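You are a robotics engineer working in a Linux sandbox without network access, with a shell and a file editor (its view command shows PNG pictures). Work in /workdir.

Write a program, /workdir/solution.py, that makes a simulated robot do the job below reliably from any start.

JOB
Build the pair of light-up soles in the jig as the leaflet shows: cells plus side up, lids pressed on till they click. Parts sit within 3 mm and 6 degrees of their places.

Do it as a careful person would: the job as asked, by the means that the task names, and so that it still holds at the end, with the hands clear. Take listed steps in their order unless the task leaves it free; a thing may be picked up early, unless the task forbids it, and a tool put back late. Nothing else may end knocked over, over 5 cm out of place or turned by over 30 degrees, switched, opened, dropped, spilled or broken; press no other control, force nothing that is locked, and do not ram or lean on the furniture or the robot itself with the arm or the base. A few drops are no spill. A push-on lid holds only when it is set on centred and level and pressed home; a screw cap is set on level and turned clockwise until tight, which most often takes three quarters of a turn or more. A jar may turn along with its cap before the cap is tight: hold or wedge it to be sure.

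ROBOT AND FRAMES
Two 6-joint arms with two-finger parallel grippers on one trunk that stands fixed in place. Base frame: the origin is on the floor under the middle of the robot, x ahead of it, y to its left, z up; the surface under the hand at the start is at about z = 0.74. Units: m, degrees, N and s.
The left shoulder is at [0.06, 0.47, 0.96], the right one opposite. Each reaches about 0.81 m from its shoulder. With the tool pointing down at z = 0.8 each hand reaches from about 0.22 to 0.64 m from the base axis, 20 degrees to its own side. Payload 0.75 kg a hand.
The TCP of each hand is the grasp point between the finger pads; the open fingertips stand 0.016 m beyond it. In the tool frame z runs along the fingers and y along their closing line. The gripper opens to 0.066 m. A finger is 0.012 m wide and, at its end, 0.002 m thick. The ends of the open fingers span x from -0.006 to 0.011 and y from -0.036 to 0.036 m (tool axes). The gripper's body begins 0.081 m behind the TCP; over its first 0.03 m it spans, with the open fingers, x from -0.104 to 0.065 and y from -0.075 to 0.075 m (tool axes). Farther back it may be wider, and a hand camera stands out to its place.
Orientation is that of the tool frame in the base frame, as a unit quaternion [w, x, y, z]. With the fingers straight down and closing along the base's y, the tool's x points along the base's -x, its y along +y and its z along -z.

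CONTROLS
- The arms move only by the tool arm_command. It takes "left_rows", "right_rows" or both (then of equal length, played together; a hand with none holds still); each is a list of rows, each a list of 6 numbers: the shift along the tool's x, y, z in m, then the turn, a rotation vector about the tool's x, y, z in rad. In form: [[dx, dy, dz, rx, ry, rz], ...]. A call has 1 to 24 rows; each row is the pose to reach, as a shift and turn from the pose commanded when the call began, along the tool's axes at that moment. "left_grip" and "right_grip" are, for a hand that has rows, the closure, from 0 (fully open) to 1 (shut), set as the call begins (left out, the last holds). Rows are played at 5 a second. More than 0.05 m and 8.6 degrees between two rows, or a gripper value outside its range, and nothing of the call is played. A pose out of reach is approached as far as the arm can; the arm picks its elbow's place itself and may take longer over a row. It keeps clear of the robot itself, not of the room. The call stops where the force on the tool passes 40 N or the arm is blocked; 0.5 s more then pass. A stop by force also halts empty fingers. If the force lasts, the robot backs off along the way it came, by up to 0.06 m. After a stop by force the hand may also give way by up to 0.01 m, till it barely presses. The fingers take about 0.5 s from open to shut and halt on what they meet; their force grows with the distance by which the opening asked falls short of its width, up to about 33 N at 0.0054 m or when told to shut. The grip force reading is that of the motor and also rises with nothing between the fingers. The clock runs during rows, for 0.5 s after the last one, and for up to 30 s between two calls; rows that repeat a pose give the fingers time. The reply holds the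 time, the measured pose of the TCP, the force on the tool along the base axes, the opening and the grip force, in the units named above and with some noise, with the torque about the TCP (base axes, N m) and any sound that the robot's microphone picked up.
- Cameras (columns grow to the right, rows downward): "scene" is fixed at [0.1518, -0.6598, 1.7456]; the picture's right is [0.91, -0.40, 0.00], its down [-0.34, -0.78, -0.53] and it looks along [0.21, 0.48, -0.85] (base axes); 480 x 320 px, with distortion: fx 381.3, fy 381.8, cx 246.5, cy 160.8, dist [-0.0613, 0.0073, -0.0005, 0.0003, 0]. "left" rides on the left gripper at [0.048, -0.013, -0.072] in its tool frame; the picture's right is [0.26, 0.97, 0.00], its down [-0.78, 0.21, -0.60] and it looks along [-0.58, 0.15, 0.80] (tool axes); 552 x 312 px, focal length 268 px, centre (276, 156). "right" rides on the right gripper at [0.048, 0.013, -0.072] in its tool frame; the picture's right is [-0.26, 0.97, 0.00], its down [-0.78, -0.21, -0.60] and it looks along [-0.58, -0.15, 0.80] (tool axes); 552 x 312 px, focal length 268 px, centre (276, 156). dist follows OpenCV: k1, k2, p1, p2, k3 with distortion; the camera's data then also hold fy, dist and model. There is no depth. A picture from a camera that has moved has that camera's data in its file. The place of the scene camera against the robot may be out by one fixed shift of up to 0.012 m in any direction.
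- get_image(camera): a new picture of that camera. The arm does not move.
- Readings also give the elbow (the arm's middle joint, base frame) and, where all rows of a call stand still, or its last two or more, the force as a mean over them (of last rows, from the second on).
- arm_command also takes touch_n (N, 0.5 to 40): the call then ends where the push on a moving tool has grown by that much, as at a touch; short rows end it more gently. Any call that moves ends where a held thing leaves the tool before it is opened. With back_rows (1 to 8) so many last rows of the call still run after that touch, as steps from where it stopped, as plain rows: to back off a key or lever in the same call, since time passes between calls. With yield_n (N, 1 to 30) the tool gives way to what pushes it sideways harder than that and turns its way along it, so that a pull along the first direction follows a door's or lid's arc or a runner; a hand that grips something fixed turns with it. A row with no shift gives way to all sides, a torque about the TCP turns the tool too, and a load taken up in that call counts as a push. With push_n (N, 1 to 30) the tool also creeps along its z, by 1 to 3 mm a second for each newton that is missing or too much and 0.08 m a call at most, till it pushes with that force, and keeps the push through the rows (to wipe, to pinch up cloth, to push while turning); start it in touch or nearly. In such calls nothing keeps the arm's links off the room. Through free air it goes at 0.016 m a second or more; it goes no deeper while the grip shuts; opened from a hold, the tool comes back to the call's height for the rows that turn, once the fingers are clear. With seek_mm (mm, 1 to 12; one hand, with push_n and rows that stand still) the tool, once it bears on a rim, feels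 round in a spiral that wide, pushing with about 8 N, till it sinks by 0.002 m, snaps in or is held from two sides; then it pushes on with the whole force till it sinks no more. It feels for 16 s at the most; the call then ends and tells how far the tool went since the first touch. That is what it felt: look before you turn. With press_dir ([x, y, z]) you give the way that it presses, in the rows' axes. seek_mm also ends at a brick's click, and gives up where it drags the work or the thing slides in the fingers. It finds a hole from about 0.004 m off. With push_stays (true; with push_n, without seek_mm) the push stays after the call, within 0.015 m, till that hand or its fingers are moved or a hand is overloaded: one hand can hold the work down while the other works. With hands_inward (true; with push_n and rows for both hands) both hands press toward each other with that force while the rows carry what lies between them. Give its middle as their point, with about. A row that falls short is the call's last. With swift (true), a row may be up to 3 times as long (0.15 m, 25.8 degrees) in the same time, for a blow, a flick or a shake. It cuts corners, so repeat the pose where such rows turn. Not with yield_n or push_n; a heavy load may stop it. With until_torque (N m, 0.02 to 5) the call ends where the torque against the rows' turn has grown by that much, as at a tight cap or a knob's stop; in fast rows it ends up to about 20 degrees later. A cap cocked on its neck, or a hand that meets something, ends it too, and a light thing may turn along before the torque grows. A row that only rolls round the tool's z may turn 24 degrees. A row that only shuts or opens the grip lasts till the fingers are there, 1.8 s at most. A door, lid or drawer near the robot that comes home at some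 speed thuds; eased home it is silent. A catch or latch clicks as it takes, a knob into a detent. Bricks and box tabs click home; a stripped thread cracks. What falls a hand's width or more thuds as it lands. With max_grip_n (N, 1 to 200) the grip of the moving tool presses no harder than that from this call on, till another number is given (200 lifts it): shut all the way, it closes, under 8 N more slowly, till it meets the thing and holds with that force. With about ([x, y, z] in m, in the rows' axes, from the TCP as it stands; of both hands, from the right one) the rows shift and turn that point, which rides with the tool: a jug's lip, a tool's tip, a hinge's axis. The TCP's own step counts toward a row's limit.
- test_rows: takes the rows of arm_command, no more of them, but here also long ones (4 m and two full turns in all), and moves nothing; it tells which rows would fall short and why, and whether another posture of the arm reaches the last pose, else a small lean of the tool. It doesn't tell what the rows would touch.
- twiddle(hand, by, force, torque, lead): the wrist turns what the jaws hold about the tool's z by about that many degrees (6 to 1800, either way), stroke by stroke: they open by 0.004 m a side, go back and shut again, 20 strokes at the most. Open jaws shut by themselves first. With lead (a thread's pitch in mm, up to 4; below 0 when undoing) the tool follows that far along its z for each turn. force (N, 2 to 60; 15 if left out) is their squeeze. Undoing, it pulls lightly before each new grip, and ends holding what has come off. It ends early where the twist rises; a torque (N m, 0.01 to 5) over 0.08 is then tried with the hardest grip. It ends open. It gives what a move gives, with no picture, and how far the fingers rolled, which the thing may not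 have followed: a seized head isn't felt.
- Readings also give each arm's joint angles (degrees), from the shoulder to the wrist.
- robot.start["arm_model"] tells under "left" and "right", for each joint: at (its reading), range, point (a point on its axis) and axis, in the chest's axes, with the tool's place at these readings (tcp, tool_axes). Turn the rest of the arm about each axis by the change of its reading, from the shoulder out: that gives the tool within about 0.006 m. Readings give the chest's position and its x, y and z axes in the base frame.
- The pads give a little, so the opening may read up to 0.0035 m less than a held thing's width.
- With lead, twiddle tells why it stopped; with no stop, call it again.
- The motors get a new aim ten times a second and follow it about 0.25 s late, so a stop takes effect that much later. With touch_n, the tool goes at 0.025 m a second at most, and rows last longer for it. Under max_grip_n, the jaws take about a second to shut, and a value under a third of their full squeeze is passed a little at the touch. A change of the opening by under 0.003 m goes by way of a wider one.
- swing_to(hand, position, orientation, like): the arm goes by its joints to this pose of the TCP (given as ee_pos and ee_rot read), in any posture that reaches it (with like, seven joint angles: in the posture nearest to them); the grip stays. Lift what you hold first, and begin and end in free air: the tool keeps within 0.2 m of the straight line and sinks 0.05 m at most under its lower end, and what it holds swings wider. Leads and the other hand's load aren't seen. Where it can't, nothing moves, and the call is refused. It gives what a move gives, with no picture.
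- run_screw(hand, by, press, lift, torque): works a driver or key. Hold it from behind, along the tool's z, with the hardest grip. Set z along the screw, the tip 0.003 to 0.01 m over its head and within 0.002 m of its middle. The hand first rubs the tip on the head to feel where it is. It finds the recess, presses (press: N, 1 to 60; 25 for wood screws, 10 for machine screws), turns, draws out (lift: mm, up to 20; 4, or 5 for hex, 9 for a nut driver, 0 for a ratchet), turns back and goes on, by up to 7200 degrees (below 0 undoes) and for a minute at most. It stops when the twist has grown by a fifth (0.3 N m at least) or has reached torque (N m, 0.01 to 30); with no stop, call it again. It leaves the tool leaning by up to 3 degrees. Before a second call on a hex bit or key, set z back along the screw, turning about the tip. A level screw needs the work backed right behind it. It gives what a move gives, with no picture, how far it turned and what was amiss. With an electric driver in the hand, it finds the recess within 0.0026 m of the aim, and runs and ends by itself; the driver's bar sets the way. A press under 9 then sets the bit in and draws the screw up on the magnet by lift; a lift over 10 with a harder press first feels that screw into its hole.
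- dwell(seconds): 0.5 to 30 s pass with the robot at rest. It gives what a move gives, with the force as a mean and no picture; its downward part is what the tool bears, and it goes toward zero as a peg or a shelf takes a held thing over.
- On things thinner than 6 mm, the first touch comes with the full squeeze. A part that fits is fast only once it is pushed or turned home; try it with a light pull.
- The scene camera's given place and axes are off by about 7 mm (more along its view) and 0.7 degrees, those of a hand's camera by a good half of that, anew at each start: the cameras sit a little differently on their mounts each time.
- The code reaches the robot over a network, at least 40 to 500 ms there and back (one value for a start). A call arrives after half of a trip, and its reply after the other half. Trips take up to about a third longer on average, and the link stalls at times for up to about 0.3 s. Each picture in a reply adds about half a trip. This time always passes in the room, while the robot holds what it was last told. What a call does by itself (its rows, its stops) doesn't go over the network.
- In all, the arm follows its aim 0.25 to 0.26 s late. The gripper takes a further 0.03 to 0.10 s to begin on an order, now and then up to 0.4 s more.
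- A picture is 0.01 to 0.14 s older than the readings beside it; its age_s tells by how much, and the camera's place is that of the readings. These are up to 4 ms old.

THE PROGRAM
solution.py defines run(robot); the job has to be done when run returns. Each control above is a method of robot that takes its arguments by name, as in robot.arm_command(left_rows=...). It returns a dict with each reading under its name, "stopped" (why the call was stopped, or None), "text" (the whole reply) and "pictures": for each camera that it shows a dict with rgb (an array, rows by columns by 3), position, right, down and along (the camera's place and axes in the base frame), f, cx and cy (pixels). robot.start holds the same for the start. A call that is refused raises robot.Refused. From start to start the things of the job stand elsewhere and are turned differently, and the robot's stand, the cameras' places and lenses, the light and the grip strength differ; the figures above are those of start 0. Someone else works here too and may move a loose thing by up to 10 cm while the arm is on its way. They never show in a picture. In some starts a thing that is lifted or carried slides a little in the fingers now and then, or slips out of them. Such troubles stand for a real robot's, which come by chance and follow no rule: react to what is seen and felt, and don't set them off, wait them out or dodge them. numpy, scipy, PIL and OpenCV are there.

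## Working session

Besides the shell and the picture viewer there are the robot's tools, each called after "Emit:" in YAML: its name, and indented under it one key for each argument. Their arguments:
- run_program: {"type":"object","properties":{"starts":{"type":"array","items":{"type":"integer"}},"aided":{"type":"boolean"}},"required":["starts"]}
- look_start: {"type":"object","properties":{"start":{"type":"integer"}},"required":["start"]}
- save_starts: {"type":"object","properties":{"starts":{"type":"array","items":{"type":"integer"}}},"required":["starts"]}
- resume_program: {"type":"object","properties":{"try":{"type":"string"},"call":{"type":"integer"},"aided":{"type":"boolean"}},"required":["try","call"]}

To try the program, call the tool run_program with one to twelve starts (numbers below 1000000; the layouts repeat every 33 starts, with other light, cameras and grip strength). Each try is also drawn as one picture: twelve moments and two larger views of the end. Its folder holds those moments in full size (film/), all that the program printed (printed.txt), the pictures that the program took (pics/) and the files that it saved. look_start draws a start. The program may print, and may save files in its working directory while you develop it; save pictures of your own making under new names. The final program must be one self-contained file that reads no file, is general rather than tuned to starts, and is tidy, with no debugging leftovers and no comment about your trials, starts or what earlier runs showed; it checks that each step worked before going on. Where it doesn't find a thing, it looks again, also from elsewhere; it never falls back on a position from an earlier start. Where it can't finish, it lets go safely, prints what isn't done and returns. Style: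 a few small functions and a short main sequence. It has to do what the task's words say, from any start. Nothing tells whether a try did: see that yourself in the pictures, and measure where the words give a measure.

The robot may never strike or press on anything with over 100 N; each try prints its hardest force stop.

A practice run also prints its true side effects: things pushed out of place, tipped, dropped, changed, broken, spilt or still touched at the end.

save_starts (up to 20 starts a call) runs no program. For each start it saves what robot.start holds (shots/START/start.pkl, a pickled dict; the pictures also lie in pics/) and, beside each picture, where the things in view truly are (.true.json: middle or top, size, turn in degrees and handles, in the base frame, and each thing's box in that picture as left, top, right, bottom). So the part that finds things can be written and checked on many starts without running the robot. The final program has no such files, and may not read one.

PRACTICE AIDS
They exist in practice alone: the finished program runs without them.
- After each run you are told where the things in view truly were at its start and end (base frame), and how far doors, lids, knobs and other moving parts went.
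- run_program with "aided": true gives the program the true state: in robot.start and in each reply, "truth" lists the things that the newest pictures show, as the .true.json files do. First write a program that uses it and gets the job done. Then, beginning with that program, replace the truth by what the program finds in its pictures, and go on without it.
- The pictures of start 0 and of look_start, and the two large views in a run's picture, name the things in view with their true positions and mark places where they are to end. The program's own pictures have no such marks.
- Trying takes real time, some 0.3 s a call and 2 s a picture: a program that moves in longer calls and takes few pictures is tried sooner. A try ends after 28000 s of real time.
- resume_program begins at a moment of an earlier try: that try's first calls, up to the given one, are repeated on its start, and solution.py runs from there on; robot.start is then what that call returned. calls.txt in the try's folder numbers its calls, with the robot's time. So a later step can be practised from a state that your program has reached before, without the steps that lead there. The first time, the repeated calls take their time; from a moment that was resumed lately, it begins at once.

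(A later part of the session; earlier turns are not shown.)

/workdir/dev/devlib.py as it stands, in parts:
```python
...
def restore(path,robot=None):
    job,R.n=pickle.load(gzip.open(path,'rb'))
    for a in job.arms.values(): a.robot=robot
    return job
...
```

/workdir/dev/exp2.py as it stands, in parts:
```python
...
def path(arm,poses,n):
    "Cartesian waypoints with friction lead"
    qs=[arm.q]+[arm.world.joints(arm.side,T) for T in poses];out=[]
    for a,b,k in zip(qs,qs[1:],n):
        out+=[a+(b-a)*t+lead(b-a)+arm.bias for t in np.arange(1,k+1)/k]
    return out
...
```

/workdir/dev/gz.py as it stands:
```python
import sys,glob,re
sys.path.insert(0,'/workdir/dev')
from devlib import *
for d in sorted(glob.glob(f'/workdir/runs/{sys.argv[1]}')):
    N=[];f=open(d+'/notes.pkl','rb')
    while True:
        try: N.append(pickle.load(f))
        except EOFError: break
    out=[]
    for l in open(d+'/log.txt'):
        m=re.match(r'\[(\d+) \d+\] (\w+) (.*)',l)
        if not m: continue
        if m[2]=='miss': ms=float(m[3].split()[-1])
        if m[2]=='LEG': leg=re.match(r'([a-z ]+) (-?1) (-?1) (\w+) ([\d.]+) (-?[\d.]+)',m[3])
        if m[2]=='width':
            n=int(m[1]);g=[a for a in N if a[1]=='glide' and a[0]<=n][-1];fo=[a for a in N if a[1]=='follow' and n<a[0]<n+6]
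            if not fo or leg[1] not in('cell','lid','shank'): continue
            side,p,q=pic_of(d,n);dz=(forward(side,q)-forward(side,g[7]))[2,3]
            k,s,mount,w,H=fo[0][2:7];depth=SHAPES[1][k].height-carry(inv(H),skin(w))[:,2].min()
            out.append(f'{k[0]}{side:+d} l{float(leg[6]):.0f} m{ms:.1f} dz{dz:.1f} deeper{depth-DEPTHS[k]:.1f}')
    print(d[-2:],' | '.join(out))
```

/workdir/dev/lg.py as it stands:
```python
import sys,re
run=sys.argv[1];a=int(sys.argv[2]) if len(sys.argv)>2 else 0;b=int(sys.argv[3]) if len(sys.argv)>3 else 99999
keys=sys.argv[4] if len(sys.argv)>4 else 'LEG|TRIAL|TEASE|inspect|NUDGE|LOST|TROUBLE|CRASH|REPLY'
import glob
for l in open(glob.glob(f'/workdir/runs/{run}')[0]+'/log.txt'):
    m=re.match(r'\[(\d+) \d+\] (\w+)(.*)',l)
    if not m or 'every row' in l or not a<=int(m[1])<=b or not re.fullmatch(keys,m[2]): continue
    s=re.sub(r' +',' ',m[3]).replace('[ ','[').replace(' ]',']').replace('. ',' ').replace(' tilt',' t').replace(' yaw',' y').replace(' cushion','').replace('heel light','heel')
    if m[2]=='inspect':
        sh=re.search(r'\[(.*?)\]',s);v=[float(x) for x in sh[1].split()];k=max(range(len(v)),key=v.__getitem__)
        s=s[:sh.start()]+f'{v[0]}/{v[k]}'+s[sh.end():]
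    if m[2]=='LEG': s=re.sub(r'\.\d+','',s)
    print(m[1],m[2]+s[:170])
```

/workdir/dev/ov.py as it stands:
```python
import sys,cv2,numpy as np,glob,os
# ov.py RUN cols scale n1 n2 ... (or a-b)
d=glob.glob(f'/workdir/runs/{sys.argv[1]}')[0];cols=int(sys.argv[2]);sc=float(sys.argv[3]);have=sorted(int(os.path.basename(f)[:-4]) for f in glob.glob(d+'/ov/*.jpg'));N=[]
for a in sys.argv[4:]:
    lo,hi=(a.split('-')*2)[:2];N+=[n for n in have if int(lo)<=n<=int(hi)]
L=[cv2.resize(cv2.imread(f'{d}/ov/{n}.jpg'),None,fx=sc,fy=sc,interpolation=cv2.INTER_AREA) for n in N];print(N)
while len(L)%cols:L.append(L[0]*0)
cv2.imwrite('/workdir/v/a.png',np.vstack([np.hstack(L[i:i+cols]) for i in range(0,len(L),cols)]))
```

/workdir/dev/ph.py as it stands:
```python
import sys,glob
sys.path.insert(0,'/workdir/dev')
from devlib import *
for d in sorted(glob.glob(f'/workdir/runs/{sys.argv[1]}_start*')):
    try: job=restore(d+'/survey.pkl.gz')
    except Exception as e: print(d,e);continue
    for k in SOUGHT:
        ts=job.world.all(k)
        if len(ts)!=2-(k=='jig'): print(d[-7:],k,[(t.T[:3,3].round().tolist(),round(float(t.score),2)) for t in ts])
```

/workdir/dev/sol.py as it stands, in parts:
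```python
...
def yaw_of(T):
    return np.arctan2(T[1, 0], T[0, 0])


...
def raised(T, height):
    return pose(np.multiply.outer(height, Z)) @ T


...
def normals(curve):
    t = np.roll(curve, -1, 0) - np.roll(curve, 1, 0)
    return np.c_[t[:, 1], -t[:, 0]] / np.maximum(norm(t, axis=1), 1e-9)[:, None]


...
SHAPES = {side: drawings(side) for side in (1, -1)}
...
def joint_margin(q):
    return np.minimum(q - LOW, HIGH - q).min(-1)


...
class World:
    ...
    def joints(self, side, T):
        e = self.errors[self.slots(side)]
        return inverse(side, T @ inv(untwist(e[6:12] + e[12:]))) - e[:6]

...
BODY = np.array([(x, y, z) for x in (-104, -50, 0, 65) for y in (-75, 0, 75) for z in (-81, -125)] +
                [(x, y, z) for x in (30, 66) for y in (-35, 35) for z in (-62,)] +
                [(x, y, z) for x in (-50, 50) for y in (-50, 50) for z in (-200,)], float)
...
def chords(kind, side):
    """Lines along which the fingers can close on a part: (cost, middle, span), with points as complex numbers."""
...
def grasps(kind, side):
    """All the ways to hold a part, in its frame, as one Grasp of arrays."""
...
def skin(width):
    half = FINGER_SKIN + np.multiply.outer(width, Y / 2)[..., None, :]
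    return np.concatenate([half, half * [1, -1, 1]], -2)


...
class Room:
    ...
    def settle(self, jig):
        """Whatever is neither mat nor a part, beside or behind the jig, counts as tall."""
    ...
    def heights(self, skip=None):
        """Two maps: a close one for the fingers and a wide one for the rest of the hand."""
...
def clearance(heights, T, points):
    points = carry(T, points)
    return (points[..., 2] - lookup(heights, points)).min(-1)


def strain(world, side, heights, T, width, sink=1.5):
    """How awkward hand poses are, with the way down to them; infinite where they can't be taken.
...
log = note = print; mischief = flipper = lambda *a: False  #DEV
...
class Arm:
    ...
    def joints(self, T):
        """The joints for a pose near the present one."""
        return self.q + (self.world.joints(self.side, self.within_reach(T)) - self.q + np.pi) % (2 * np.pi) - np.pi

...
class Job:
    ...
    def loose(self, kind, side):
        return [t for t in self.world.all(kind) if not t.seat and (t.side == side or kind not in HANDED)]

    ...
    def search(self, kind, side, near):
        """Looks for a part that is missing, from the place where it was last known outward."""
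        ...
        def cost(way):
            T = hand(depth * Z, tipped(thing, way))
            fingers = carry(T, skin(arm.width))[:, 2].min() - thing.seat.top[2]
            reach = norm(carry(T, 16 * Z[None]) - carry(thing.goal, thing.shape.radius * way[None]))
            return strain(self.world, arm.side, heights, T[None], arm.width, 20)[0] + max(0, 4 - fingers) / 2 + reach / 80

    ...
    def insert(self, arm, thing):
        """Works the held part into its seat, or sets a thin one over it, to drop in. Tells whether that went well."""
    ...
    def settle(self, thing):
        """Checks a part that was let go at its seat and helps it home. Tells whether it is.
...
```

View /workdir/v/a.png

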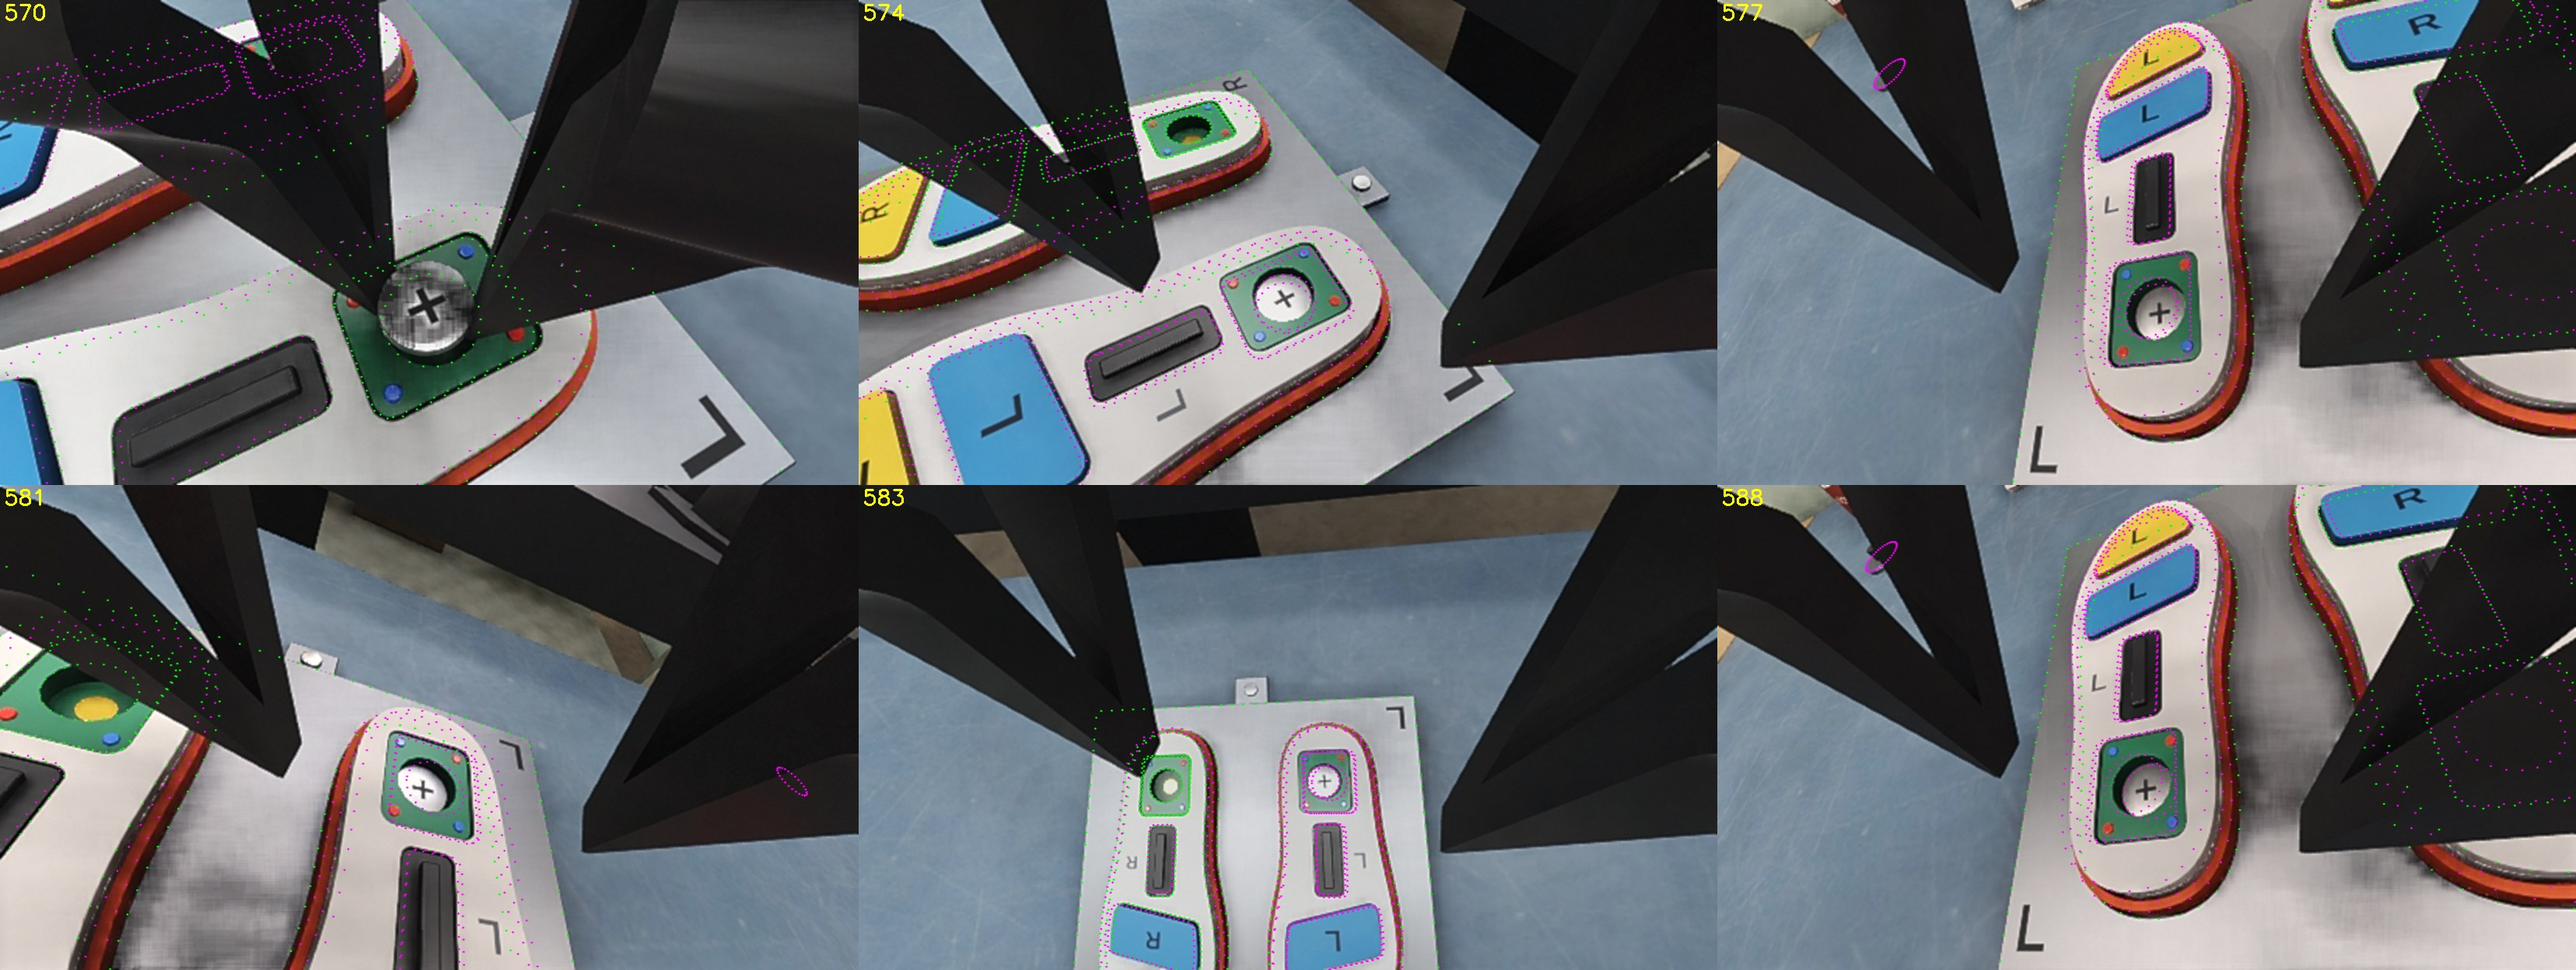

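```bash
cd /workdir && python3 dev/lg.py 024_start46 305 372 'LEG|pic|REPLY|inspect|width' | cut -c1-150 | head -40; python3 dev/ov.py 024_start46 3 0.8 325 337 340 344 364 367
```

```text
306 pic 306 jig:0.99/63/0 midsole:0.98/325/4
308 pic 308 jig:0.95/91/1 midsole:0.97/343/1 midsole:0.98/391/0
311 inspect ball 9.6/9.6 [0 -0.4 -0 0.1 0 -0.7] proud 0.00 <514 29 z24-33 y-90 t0>
311 pic 311 jig:0.92/62/1 midsole:0.98/167/4 midsole:0.97/247/0
311 LEG ball -1 -1 True 26 12 [520 -66 763] cost 0
315 pic 315 jig:0.85/89/1 midsole:0.97/21/1 midsole:0.98/27/1 ball:0.98/104/1 ball:0.98/104/0
317 pic 317 jig:0.78/63/0 ball:0.98/104/1 ball:0.98/104/0
320 pic 320 jig:0.79/60/0 ball:0.98/104/0 ball:0.98/104/0
323 width 25.20 26.36 <299 -7 z0-11 y-40 t3>
323 pic 323 jig:0.67/25/0 ball:0.85/69/3
326 REPLY stopped in row 8 (right hand): the held thing left the tool; the commanded pose is now the measured one []
330 pic 330 jig:0.95/101/1 midsole:0.96/435/2 midsole:0.98/318/0
332 pic 332 jig:0.89/197/0 midsole:0.95/501/3 midsole:0.99/228/0 shank:0.94/73/2 lid:0.93/52/0
335 pic 335 jig:0.98/156/1 midsole:0.93/432/1 midsole:0.97/342/1 heel:0.88/175/2
337 pic 337 jig:0.89/182/1 midsole:0.93/501/1 midsole:0.98/214/0
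339 pic 339 jig:0.96/79/0 midsole:0.97/288/3 midsole:0.96/129/2
341 pic 341 jig:0.90/90/1 midsole:0.95/276/7 midsole:0.99/212/0
344 inspect ball 0.0/3.4 [-4 0.2 7.3 11.5 -14.1 -2.7] proud None <440 -36 z4-68 y-113 t92>
344 pic 344 jig:0.87/60/0 midsole:0.97/384/3 midsole:0.98/288/2
347 pic 347 jig:0.98/132/2 midsole:0.98/398/3 midsole:0.94/176/0 heel:0.91/175/0
349 pic 349 jig:0.90/143/2 midsole:0.98/468/1 midsole:0.98/69/0 lid:0.92/30/0
351 pic 351 jig:0.85/68/0 midsole:0.97/501/3 shank:0.67/71/1
353 pic 353 jig:0.90/122/1 midsole:0.96/341/0 midsole:0.98/382/0 lid:0.91/52/0
355 pic 355 jig:0.94/109/2 midsole:0.91/482/2 midsole:0.98/182/3
358 pic 358 jig:0.95/90/2 midsole:0.93/244/5 midsole:0.99/199/0
361 inspect ball 0.0/0.0 [1.4 3.2 2.3 2 -0.2 2.4] proud None <514 29 z24-33 y-90 t0>
361 pic 361 jig:0.86/140/1 midsole:0.93/311/1 midsole:0.98/306/1
363 pic 363 jig:0.87/130/0 midsole:0.92/365/1 midsole:0.96/45/0 heel:0.84/77/2
365 pic 365 jig:0.97/103/1 midsole:0.98/439/0 midsole:0.98/194/0
368 pic 368 jig:0.94/93/1 midsole:0.94/274/3 midsole:0.99/213/0
370 inspect ball 4.4/4.4 [-0.4 -0.8 -0.7 -4.9 -3.7 -5.2] proud None <440 -36 z4-68 y-113 t92>
370 pic 370 jig:0.96/83/1 midsole:0.97/285/1 midsole:0.98/186/2
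[325, 337, 344]
```

View /workdir/v/a.png

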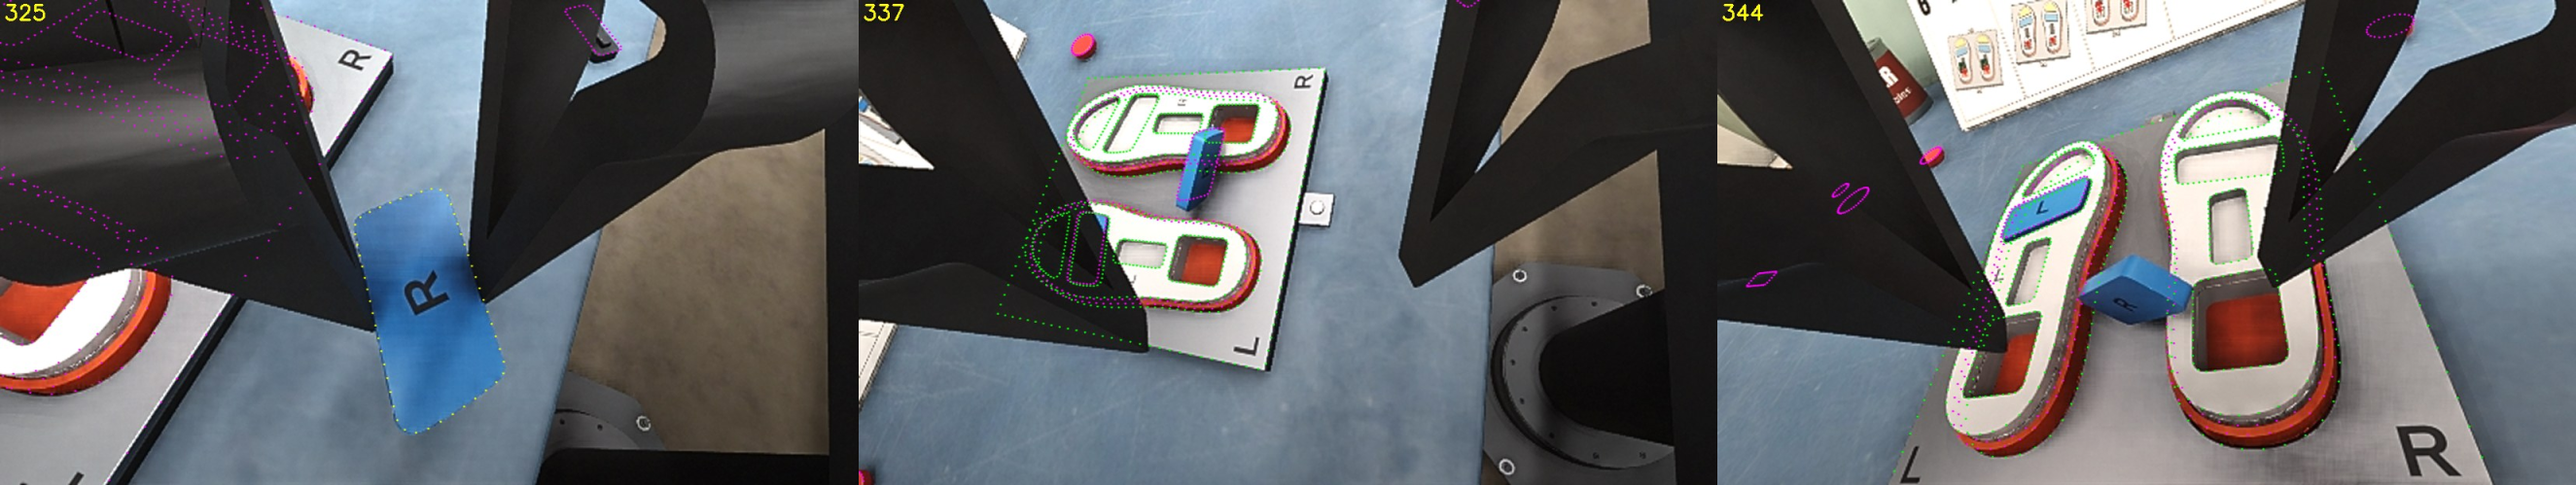

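```bash
cd /workdir && python3 dev/lg.py 024_start55 296 312 'LEG|pic|REPLY|inspect|width|miss|glide' | cut -c1-150 | head -40; python3 dev/ov.py 024_start55 3 0.8 297-309; python3 dev/gz.py '024_start*' | tail -20
```

```text
296 inspect ball 8.3/8.3 [0 0 -0.4 -0.1 -0.2 -0.8] proud -0.27 <516 228 z24-33 y-91 t0>
296 pic 296 jig:0.96/75/0 midsole:0.96/309/4 midsole:0.96/38/1
296 LEG ball -1 1 False 53 -36 [340 110 740.] cost 6
300 pic 300 ball:0.96/110/0 ball:0.96/110/0
301 glide [670.9 133.4 790.4] err [-2.4 -1.1 0.2 0 0.4 -0.1]
302 pic 302 ball:0.93/136/1 ball:0.93/136/0
303 glide [670.9 133.4 762.4] err [2.1 -0.2 2.2 0.2 -0.3 0.]
303 miss [-2.9 0.7 -0.6] 2.18
305 pic 305 ball:0.92/135/0 ball:0.93/135/0
306 glide [669.3 133.6 761.1] err [0.4 1.2 0.4 0.1 -0.3 0.1]
306 miss [1.6 0.9 -0.1] -0.91
308 width 0.00 53.04 <699 129 z0-9 y21 t0>
[300, 302, 305, 308]
33 s+1 l-0 m0.6 dz-0.1 deeper-1.2 | s-1 l30 m1.1 dz-0.1 deeper-0.5 | s-1 l-0 m0.8 dz0.3 deeper-1.6 | c+1 l-0 m0.2 dz-0.2 deeper-0.6 | c-1 l-0 m0.3 dz-0.1 deeper-0.8 | l+1 l6 m0.4 dz-0.2 deeper0.2 | l-1 l18 m-0.1 dz0.3 deeper0.8
34 s+1 l-0 m0.5 dz-0.3 deeper-1.0 | s-1 l6 m-1.4 dz0.2 deeper1.3 | s+1 l-0 m-0.9 dz-0.3 deeper0.5 | c+1 l6 m-0.4 dz-3.5 deeper4.2 | c-1 l6 m-1.0 dz-0.5 deeper1.9 | c+1 l-0 m1.1 dz-0.2 deeper-1.6 | l+1 l6 m0.2 dz-0.6 deeper0.6 | l+1 l6 m0.1 dz-0.1 deeper1.1 | l+1 l6 m0.3 dz-0.4 deeper0.5
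35 s+1 l-12 m-0.7 dz-0.4 deeper0.3 | s-1 l-0 m0.4 dz-0.0 deeper-1.1 | c+1 l6 m-0.3 dz-1.4 deeper2.0 | c-1 l-0 m-0.1 dz-0.1 deeper-0.2 | l+1 l6 m0.4 dz-0.4 deeper0.3 | l-1 l6 m0.2 dz0.1 deeper0.1
38 s+1 l-6 m1.1 dz-0.3 deeper-1.5 | s-1 l12 m-0.6 dz-0.9 deeper2.0 | s+1 l-0 m0.4 dz-0.3 deeper-0.5 | c+1 l-0 m-0.0 dz-0.7 deeper-0.2 | c-1 l12 m-0.4 dz-1.9 deeper2.6 | c+1 l6 m2.4 dz-0.3 deeper-1.8 | l+1 l6 m-0.8 dz0.0 deeper1.0 | l-1 l24 m0.9 dz-0.7 deeper0.4
39 s+1 l-0 m0.2 dz-0.2 deeper-0.9 | s-1 l6 m0.2 dz0.3 deeper-0.1 | s+1 l-12 m0.5 dz-0.6 deeper-0.7 | c+1 l24 m-0.7 dz-3.7 deeper4.7 | c-1 l12 m0.6 dz0.1 deeper-0.3 | l+1 l6 m0.6 dz-0.6 deeper0.3 | l-1 l12 m0.2 dz-0.1 deeper0.4
40 s+1 l-0 m0.1 dz-0.5 deeper-0.3 | s-1 l6 m-0.2 dz0.3 deeper0.2 | s+1 l-12 m1.1 dz-0.7 deeper-1.2 | c+1 l-0 m-0.7 dz-0.4 deeper0.6 | c-1 l12 m-0.7 dz-0.5 deeper1.7 | l+1 l6 m-0.8 dz-0.3 deeper1.5 | l-1 l24 m1.2 dz-0.2 deeper-0.7
41 s+1 l-12 m0.6 dz-0.8 deeper-0.6 | s-1 l-12 m0.1 dz-0.6 deeper-0.4 | c+1 l6 m-0.0 dz-0.7 deeper1.3 | c-1 l18 m-0.4 dz-1.1 deeper1.9 | l+1 l-42 m1.7 dz-0.7 deeper-1.7 | l+1 l6 m-0.7 dz-0.5 deeper1.2 | l-1 l6 m0.2 dz-0.3 deeper0.3
43 s+1 l-12 m-0.3 dz-0.7 deeper0.4 | s-1 l-24 m-0.2 dz-0.3 deeper-0.5 | c+1 l36 m-0.4 dz-1.5 deeper2.2 | c-1 l12 m0.2 dz0.1 deeper0.1 | l+1 l6 m-1.0 dz-0.5 deeper1.9 | l-1 l12 m-0.9 dz0.4 deeper0.8
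46 s+1 l-6 m-0.6 dz-0.5 deeper0.3 | s-1 l-0 m-0.6 dz-0.4 deeper0.1 | c+1 l6 m-0.9 dz-2.2 deeper3.8 | c-1 l6 m0.3 dz0.3 deeper-0.1 | c-1 l6 m1.7 dz1.7 deeper-3.8 | c-1 l6 m2.1 dz-0.4 deeper-2.2 | c-1 l12 m2.9 dz0.3 deeper-2.6 | c-1 l12 m1.6 dz0.2 deeper-2.4 | c-1 l6 m1.2 dz0.5 deeper-1.4 | l+1 l24 m-1.0 dz0.3 deeper1.0 | l-1 l18 m-0.8 dz2.0 deeper-0.9
47 s+1 l-6 m0.1 dz-0.6 deeper-0.1 | s-1 l-0 m-0.5 dz-0.4 deeper0.3 | c+1 l-0 m-0.5 dz-0.3 deeper0.1 | c-1 l-0 m-0.8 dz-0.6 deeper0.7 | l+1 l6 m0.3 dz-1.0 deeper1.1 | l-1 l30 m0.5 dz-1.1 deeper1.1
55 s+1 l-12 m-0.8 dz-0.1 deeper0.5 | s+1 l-0 m1.0 dz-0.1 deeper-1.6 | s-1 l6 m0.6 dz-0.0 deeper-0.3 | s+1 l-0 m-0.9 dz-0.4 deeper0.5 | c+1 l-0 m1.0 dz-0.7 deeper-1.0 | c-1 l12 m0.1 dz-0.5 deeper0.8 | c+1 l-0 m0.9 dz-0.3 deeper-1.3 | l+1 l6 m0.2 dz-1.3 deeper1.3 | l-1 l6 m-1.3 dz-0.3 deeper2.0 | l+1 l6 m-1.2 dz-0.7 deeper2.0
57 s+1 l-0 m-0.8 dz-0.7 deeper0.9 | s-1 l-12 m-0.6 dz0.3 deeper-0.1 | c+1 l-0 m1.4 dz-0.5 deeper-1.3 | c-1 l6 m1.1 dz0.1 deeper-0.9 | l+1 l6 m-0.8 dz-0.6 deeper1.7 | l-1 l6 m-0.9 dz0.1 deeper1.3
```

View /workdir/v/a.png

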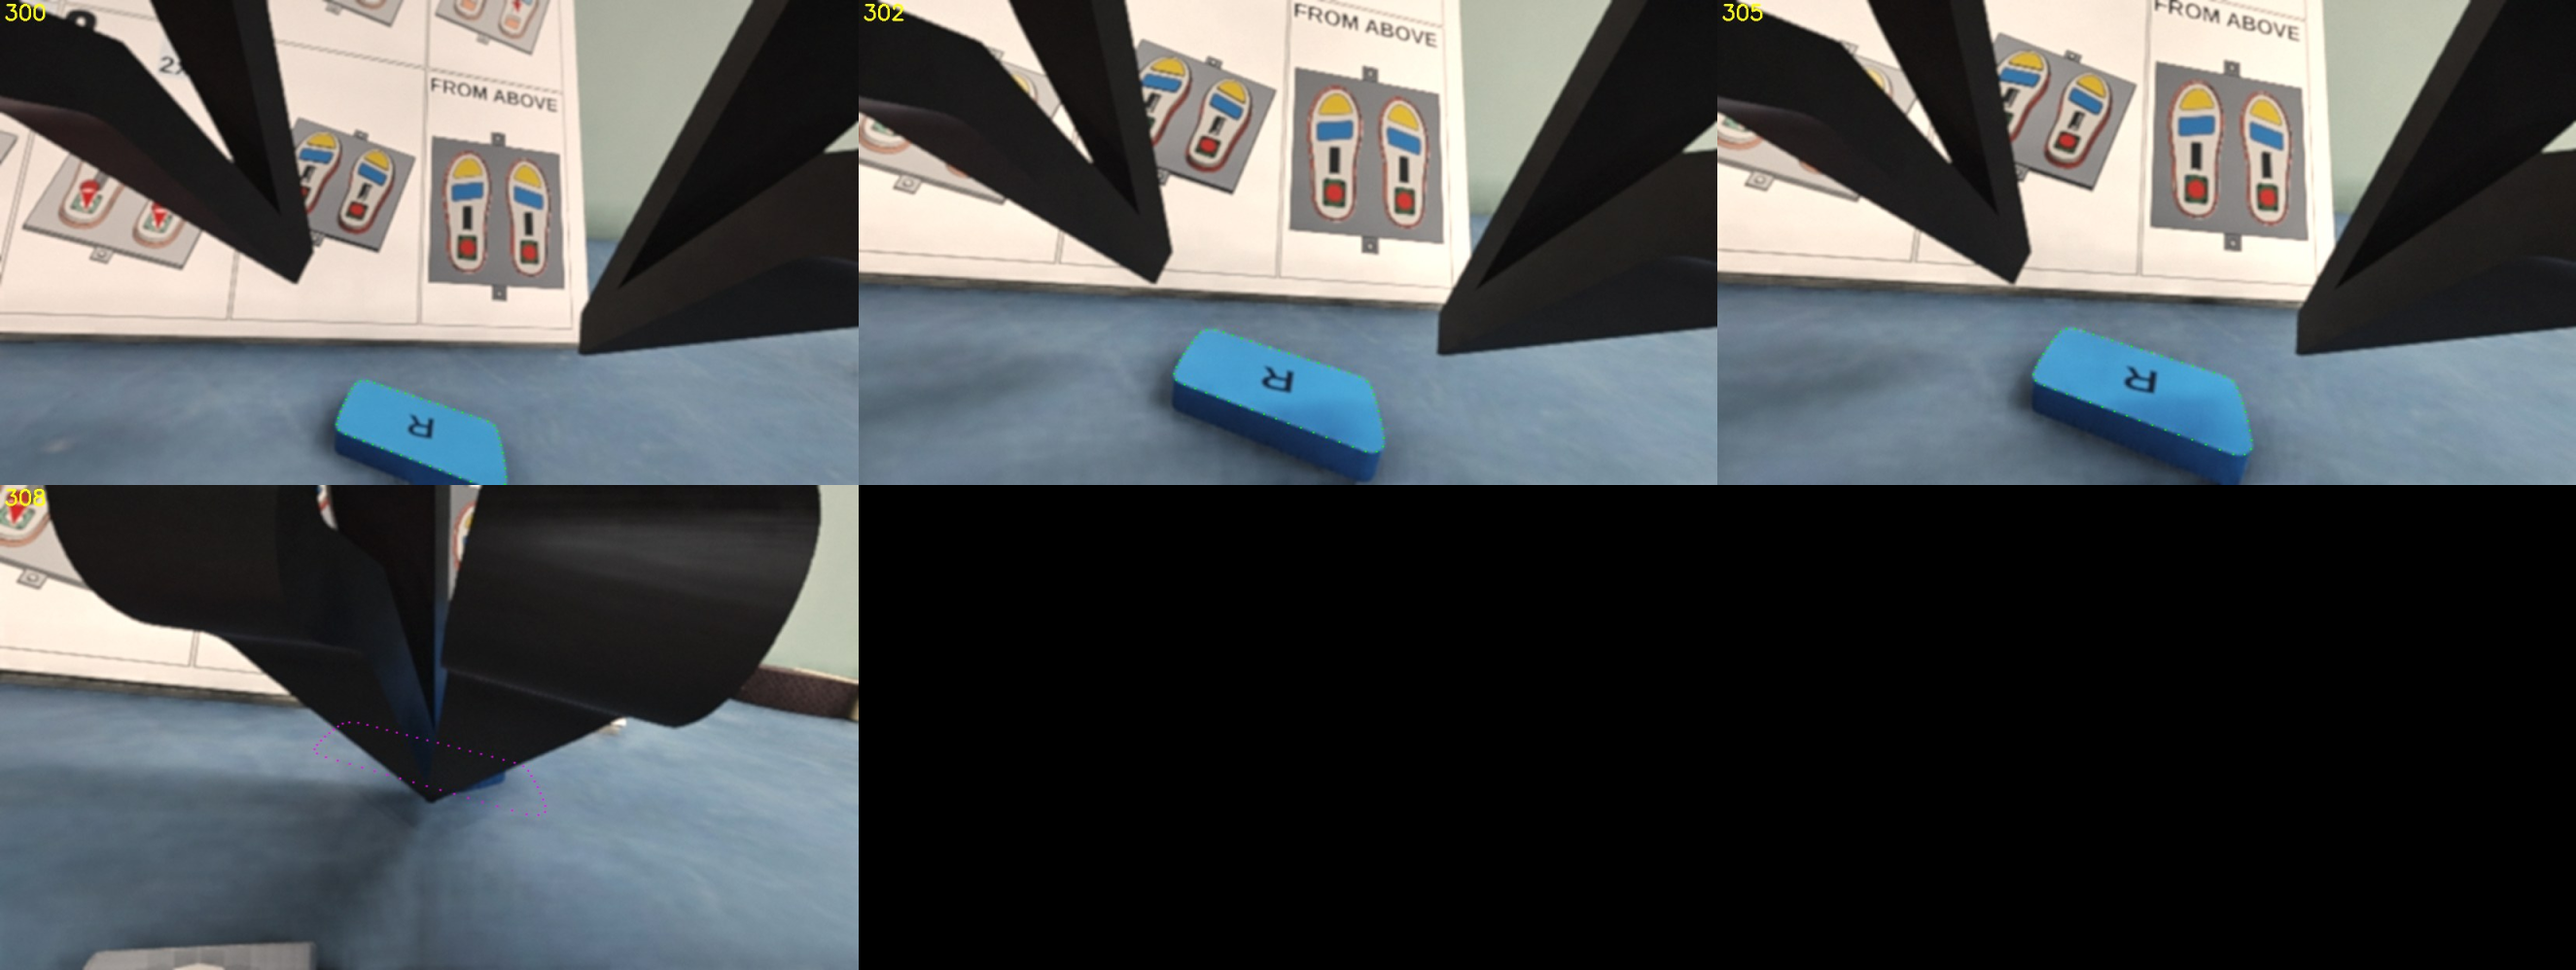

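```bash
cd /workdir && cat > dev/ch.py <<'E'
import sys;sys.path.insert(0,'/workdir/dev')
from sol import *
import re,glob,collections
for kind in ('ball cushion','toe cushion','shank','heel light'):
    sh=SHAPES[1][kind];P=sh.rim@[1,1j];N=normals(sh.rim)@[1,1j]
    print(kind)
    for c,m,s in chords(kind,1):
        i=np.argmin(abs(P-(m+s/2)));j=np.argmin(abs(P-(m-s/2)))
        print('  cost %.1f mid (%.0f,%.0f) w %.2f ang %.0f slants %.0f %.0f'%(c,m.real,m.imag,abs(s),np.degrees(np.angle(s))%180,np.degrees(np.angle(N[i]/s)),np.degrees(np.angle(-N[j]/s))))
st=collections.defaultdict(list)
for f in sorted(glob.glob('runs/02[1-4]_start*/log.txt')):
    kind=None
    for l in open(f):
        m=re.search(r'LEG (\w+)',l)
        if m: kind=m.group(1)
        m=re.search(r'width ([\d.]+) ([\d.]+)',l)
        if m and kind in('ball','toe','shank','heel'): st[kind,round(float(m.group(2)),1)].append(round(float(m.group(1))-float(m.group(2)),1))
for k in sorted(st): 
    v=np.array(st[k]);print(k,len(v),'median',np.median(v),'bad',v[abs(v+1)>1.5])
E
python3 dev/ch.py
```

```text
ball cushion
  cost 0.0 mid (-0,0) w 52.01 ang 172 slants 1 1
  cost 0.0 mid (0,-0) w 26.36 ang 104 slants -1 -2
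  cost 4.3 mid (0,0) w 60.09 ang 34 slants 7 -1
  cost 4.5 mid (0,4) w 53.04 ang 7 slants -9 -9
  cost 5.1 mid (1,0) w 27.25 ang 88 slants 15 14
  cost 5.5 mid (4,1) w 27.60 ang 120 slants -17 -17
  cost 6.0 mid (-18,-4) w 26.80 ang 119 slants 8 -17
  cost 6.0 mid (-21,-5) w 26.92 ang 88 slants 15 -1
toe cushion
  cost 0.0 mid (3,2) w 29.86 ang 104 slants 2 -2
  cost 0.1 mid (-2,-5) w 49.00 ang 25 slants 4 -1
  cost 4.8 mid (1,2) w 30.59 ang 90 slants 12 12
  cost 4.8 mid (-5,-1) w 47.70 ang 41 slants 12 1
  cost 5.2 mid (5,3) w 30.82 ang 118 slants -9 -15
  cost 5.3 mid (0,-10) w 49.47 ang 11 slants -15 -4
  cost 5.8 mid (4,-1) w 41.95 ang 165 slants -9 -18
shank
  cost 0.0 mid (0,0) w 39.80 ang 90 slants 0 0
  cost 0.0 mid (0,-0) w 16.01 ang 3 slants -3 -3
  cost 4.3 mid (0,0) w 41.07 ang 106 slants -3 8
  cost 4.3 mid (0,-0) w 41.06 ang 74 slants -8 2
  cost 4.9 mid (0,0) w 16.45 ang 167 slants 13 13
  cost 5.7 mid (0,0) w 16.85 ang 18 slants -18 -18
heel light
  cost 0.0 mid (1,0) w 36.90 ang 90 slants -0 -0
  cost 0.0 mid (0,1) w 30.90 ang 0 slants -0 -0
  cost 2.0 mid (-0,-0) w 44.71 ang 128 slants -1 -1
  cost 2.0 mid (0,-0) w 44.70 ang 52 slants 2 2
  cost 5.3 mid (-0,0) w 38.35 ang 74 slants 16 16
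  cost 5.3 mid (-0,0) w 38.40 ang 106 slants -16 -16
  cost 5.3 mid (0,1) w 32.17 ang 164 slants 16 16
  cost 5.4 mid (0,1) w 32.22 ang 16 slants -16 -16
('ball', 26.4) 47 median -1.3 bad [-26.4]
('ball', 26.9) 1 median -2.0 bad []
('ball', 52.0) 41 median -1.2 bad []
('ball', 53.0) 1 median -53.0 bad [-53.]
('heel', 19.8) 6 median -10.5 bad [  3.5 -19.8 -19.8 -19.8]
('heel', 30.9) 30 median -1.0 bad []
('heel', 36.9) 46 median -1.0 bad []
('shank', 16.0) 19 median -1.3 bad []
('shank', 39.8) 65 median -1.0 bad []
('toe', 29.9) 80 median -1.4 bad []
('toe', 47.7) 1 median -1.1 bad []
('toe', 49.0) 36 median -1.2 bad [-49.]
```

```bash
cd /workdir && cat > dev/t1.py <<'E'
import sys;sys.path.insert(0,'/workdir/dev')
from devlib import *
job=restore('runs/024_start55/ballcushion1.pkl.gz',None)
job.room.settle(job.jig)
th=job.loose('ball cushion',-1)[0];print(th.T[:3,3],np.degrees(yaw_of(th.T)))
h=job.room.heights(th);o=grasps(th.kind,th.side)
for side in(1,-1):
    T=th.T@o.T;c=strain(job.world,side,h,T,o.opening)
    for w in np.unique(o.width.round(2)):
        k=np.flatnonzero((o.width.round(2)==w)&(c<np.inf))
        print(side,w,[(round(np.degrees(np.arcsin(o.T[i][2,0]))),round(o.cost[i],1),round(c[i],1)) for i in k])
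T=th.T@o.T
for i in np.flatnonzero(o.width.round(1)==52.0):
    q=job.world.joints(1,T[i]);m=min(joint_margin(q),joint_margin(job.world.joints(1,raised(T[i],45))))
    if m>-0.2: print(round(np.degrees(np.arcsin(o.T[i][2,0]))),np.degrees(q).round(),round(np.degrees(m),1),clearance(h[0],T[i][None],skin(66.)).round(1),clearance(h[1],T[i][None],BODY).round(1))
E
python3 dev/t1.py
```

```text
[678.7 130.4 740. ] 71.9885197797653
1 26.36 []
1 26.8 []
1 26.92 []
1 27.25 []
1 27.6 []
1 52.01 []
1 53.04 [(-36, np.float64(8.1), np.float64(2.9))]
1 60.09 [(-48, np.float64(10.3), np.float64(4.1)), (-42, np.float64(9.0), np.float64(2.5))]
-1 26.36 []
-1 26.8 []
-1 26.92 []
-1 27.25 []
-1 27.6 []
-1 52.01 []
-1 53.04 []
-1 60.09 []
36 [-33.  70.  38.  24.  44. 149.] -0.3 [3.6] [-7.9]
42 [-34.  66.  48.  36.  34. 137.] 3.3 [3.6] [-22.6]
48 [-35.  64.  55.  54.  26. 118.] 5.0 [3.6] [-37.3]
-48 [-34.  64.  54.  53.  27. -60.] 5.0 [4.7] [-16.1]
-42 [-34.  66.  46.  35.  34. -42.] 2.9 [4.7] [-6.]
-36 [-33.  71.  35.  24.  45. -30.] -1.3 [4.8] [3.9]
```

```bash
cd /workdir && for s in 33 39 43; do grep -h "SURVEY" runs/024_start$s/log.txt; python3 dev/lg.py 024_start$s 0 2000 'LEG|LOST|SAVED' | cut -c1-70 | grep -E -A2 -B1 "shank|outsole" | head -24; done; python3 dev/ph.py 024
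```

```text
[42 64] SURVEY 121212122
[136 251] SURVEY 121222122
136 SAVED survey
136 LEG outsole 1 1 True 62 6 [385 27 747] cost 0
169 SAVED outsole1
189 LEG outsole -1 -1 True 62 6 [385 -77 747] cost 0
217 SAVED outsole-1
217 LEG midsole 1 -1 True 55 6 [385 27 751] cost 0
250 SAVED midsole1
--
409 SAVED toecushion-1
409 LEG shank 1 1 True 39 -0 [372 26 763] cost 0
437 SAVED shank1
453 LEG shank -1 -1 False 16 30 [380 -190 740.] cost 2
472 LEG shank -1 -1 True 39 -0 [371 -76 763] cost 0
500 SAVED shank-1
500 LEG heel 1 1 True 30 -0 [326 27 751] cost 1
529 SAVED heellight1
[43 75] SURVEY 122222122
[136 271] SURVEY 122222122
136 SAVED survey
136 LEG outsole 1 1 True 62 6 [484 126 747] cost 0
169 SAVED outsole1
169 LEG outsole -1 -1 False 2 12 [460 -365 740.] cost 3
193 LEG outsole -1 -1 True 61 12 [484 21 747] cost 1
197 LOST outsole <457 -364 z-2-27 y-157 t6>
206 LEG outsole -1 -1 False 62 -0 [420 -15 752] cost 3
225 LEG outsole -1 1 True 62 12 [484 21 747] cost 1
261 SAVED outsole-1
261 LEG midsole 1 -1 False 55 6 [280 35 740.] cost 1
282 LEG midsole 1 1 True 55 6 [484 125 751] cost 0
--
493 SAVED toecushion-1
493 LEG shank 1 1 True 39 -0 [471 125 763] cost 0
563 SAVED shank1
613 LEG shank -1 1 False 16 -6 [340 85 740.] cost 3
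618 LOST shank <471 128 z24-33 y89 t0>
707 LEG shank -1 -1 False 39 6 [320 -15 740.] cost 3
725 LEG shank -1 1 True 39 -12 [472 21 764.] cost 1
760 SAVED shank-1
760 LEG heel 1 1 True 30 -0 [424 125 751] cost 1
794 SAVED heellight1
[44 72] SURVEY 122222122
[117 223] SURVEY 122222222
117 SAVED survey
117 LEG outsole 1 1 True 62 12 [537 78 747] cost 1
156 SAVED outsole1
156 LEG outsole -1 -1 False 2 30 [500 -165 740.] cost 4
177 LEG outsole -1 -1 True 61 12 [538 -26 747] cost 1
203 SAVED outsole-1
203 LEG midsole 1 -1 False 55 18 [480 35 761] cost 3
225 LEG midsole 1 1 True 55 12 [538 77 751] cost 0
--
559 SAVED toecushion-1
559 LEG shank 1 1 True 39 -12 [524 78 764.] cost 1
589 SAVED shank1
589 LEG shank -1 -1 True 39 -24 [524 -26 764.] cost 3
627 SAVED shank-1
627 LEG heel 1 1 True 30 6 [478 77 751] cost 1
660 SAVED heellight1
start33 outsole [([466.0, 182.0, 740.0], 0.98)]
start33 shank [([317.0, 162.0, 740.0], 0.99)]
start39 shank [([508.0, 556.0, 740.0], 0.99)]
```

```bash
cd /workdir && cat dev/why.py; cat dev/ph.py; python3 dev/lg.py 024_start39 563 712 'LEG|LOST|inspect|BARRED' | cut -c1-150
```

```text
import sys;sys.path.insert(0,'/workdir/dev')
from devlib import *
def why(job,thing,T=None,sink=1.5):
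    room,w=job.room,job.world;room.settle(job.jig);H=room.heights(thing);o=grasps(thing.kind,thing.side)
    T=(thing.T if T is None else T)@o.T
    for side in(1,-1):
        m0=np.degrees(joint_margin(w.joints(side,T)));m1=np.degrees(joint_margin(w.joints(side,raised(T,45))))
        low=-clearance(H[0],T,skin(o.opening));body=clearance(H[1],T,BODY)
        v=np.minimum(np.minimum(m0,m1),0)*3-(low-sink).clip(0)-(6-body).clip(0)
        for k in np.argsort(-v+o.cost*.01)[:3]: print(side,'w%.1f lean%.0f cost%.1f  m0 %.1f m1 %.1f low %.1f body %.1f'%(o.width[k],np.degrees(np.arcsin(o.T[k,2,0])),o.cost[k],m0[k],m1[k],low[k],body[k]),np.degrees(w.joints(side,T[k])))
    return H
def hmap(job,H):
    im=cv2.applyColorMap(np.uint8(np.sqrt((H[0]-TABLE).clip(0,280)/280)*255),cv2.COLORMAP_JET)[::-1,::-1]
    return im[40:340,60:620]
if __name__=='__main__':
    ims=[]
    for run,pk,kind,xy in(('018_start8','cell-1','lid',(665,75)),('018_start22','ballcushion1','ball cushion',(671,140)),('018_start3','midsole1','midsole',(526,-197))):
        job=restore(f'runs/{run}/{pk}.pkl.gz');t=min(job.world.all(kind),key=lambda t:norm(t.T[:2,3]-xy));print(run,t.T[:3,3],t.askew)
        ims.append(hmap(job,why(job,t)))
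    ims.append(np.zeros_like(ims[0]))
    cv2.imwrite('v/a.png',np.vstack([np.hstack(ims[:2]),np.hstack(ims[2:])]))
import sys,glob
sys.path.insert(0,'/workdir/dev')
from devlib import *
for d in sorted(glob.glob(f'/workdir/runs/{sys.argv[1]}_start*')):
    try: job=restore(d+'/survey.pkl.gz')
    except Exception as e: print(d,e);continue
    for k in SOUGHT:
        ts=job.world.all(k)
        if len(ts)!=2-(k=='jig'): print(d[-7:],k,[(t.T[:3,3].round().tolist(),round(float(t.score),2)) for t in ts])
563 inspect shank 9.7/9.7 [0.5 0.5 0.1 0.3 0.5 0.3] proud 0.27 <471 128 z24-33 y89 t0>
590 inspect shank 0.0/4.4 [-2.6 1.1 4.5 -5.1 -23.7 -15.1] proud None <471 128 z24-33 y89 t0>
613 inspect shank 6.0/6.0 [-2.4 6.8 0.8 -2.1 -0.2 -15.3] proud None <471 128 z24-33 y89 t0>
613 LEG shank -1 1 False 16 -6 [340 85 740.] cost 3
618 LOST shank <471 128 z24-33 y89 t0>
646 inspect shank 5.8/5.8 [-4.2 5.1 3.9 2.3 -2.7 -3.] proud None <471 128 z24-33 y89 t0>
673 inspect shank 0.0/3.4 [-6.9 -0.2 -6.5 1.9 -0.5 -0.1] proud None <471 128 z24-33 y89 t0>
681 inspect shank 3.7/5.3 [3.9 0.2 6.1 -5.6 -23.9 7.3] proud None <471 128 z24-33 y89 t0>
692 inspect shank 0.0/0.0 [-2.3 -2.7 4 3.7 1.8 2.5] proud None <471 128 z24-33 y89 t0>
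707 inspect shank 8.8/8.8 [0.3 -0 0.4 -0.4 5.8 0.3] proud None <422 -338 z0-9 y4 t0>
707 LEG shank -1 -1 False 39 6 [320 -15 740.] cost 3
```

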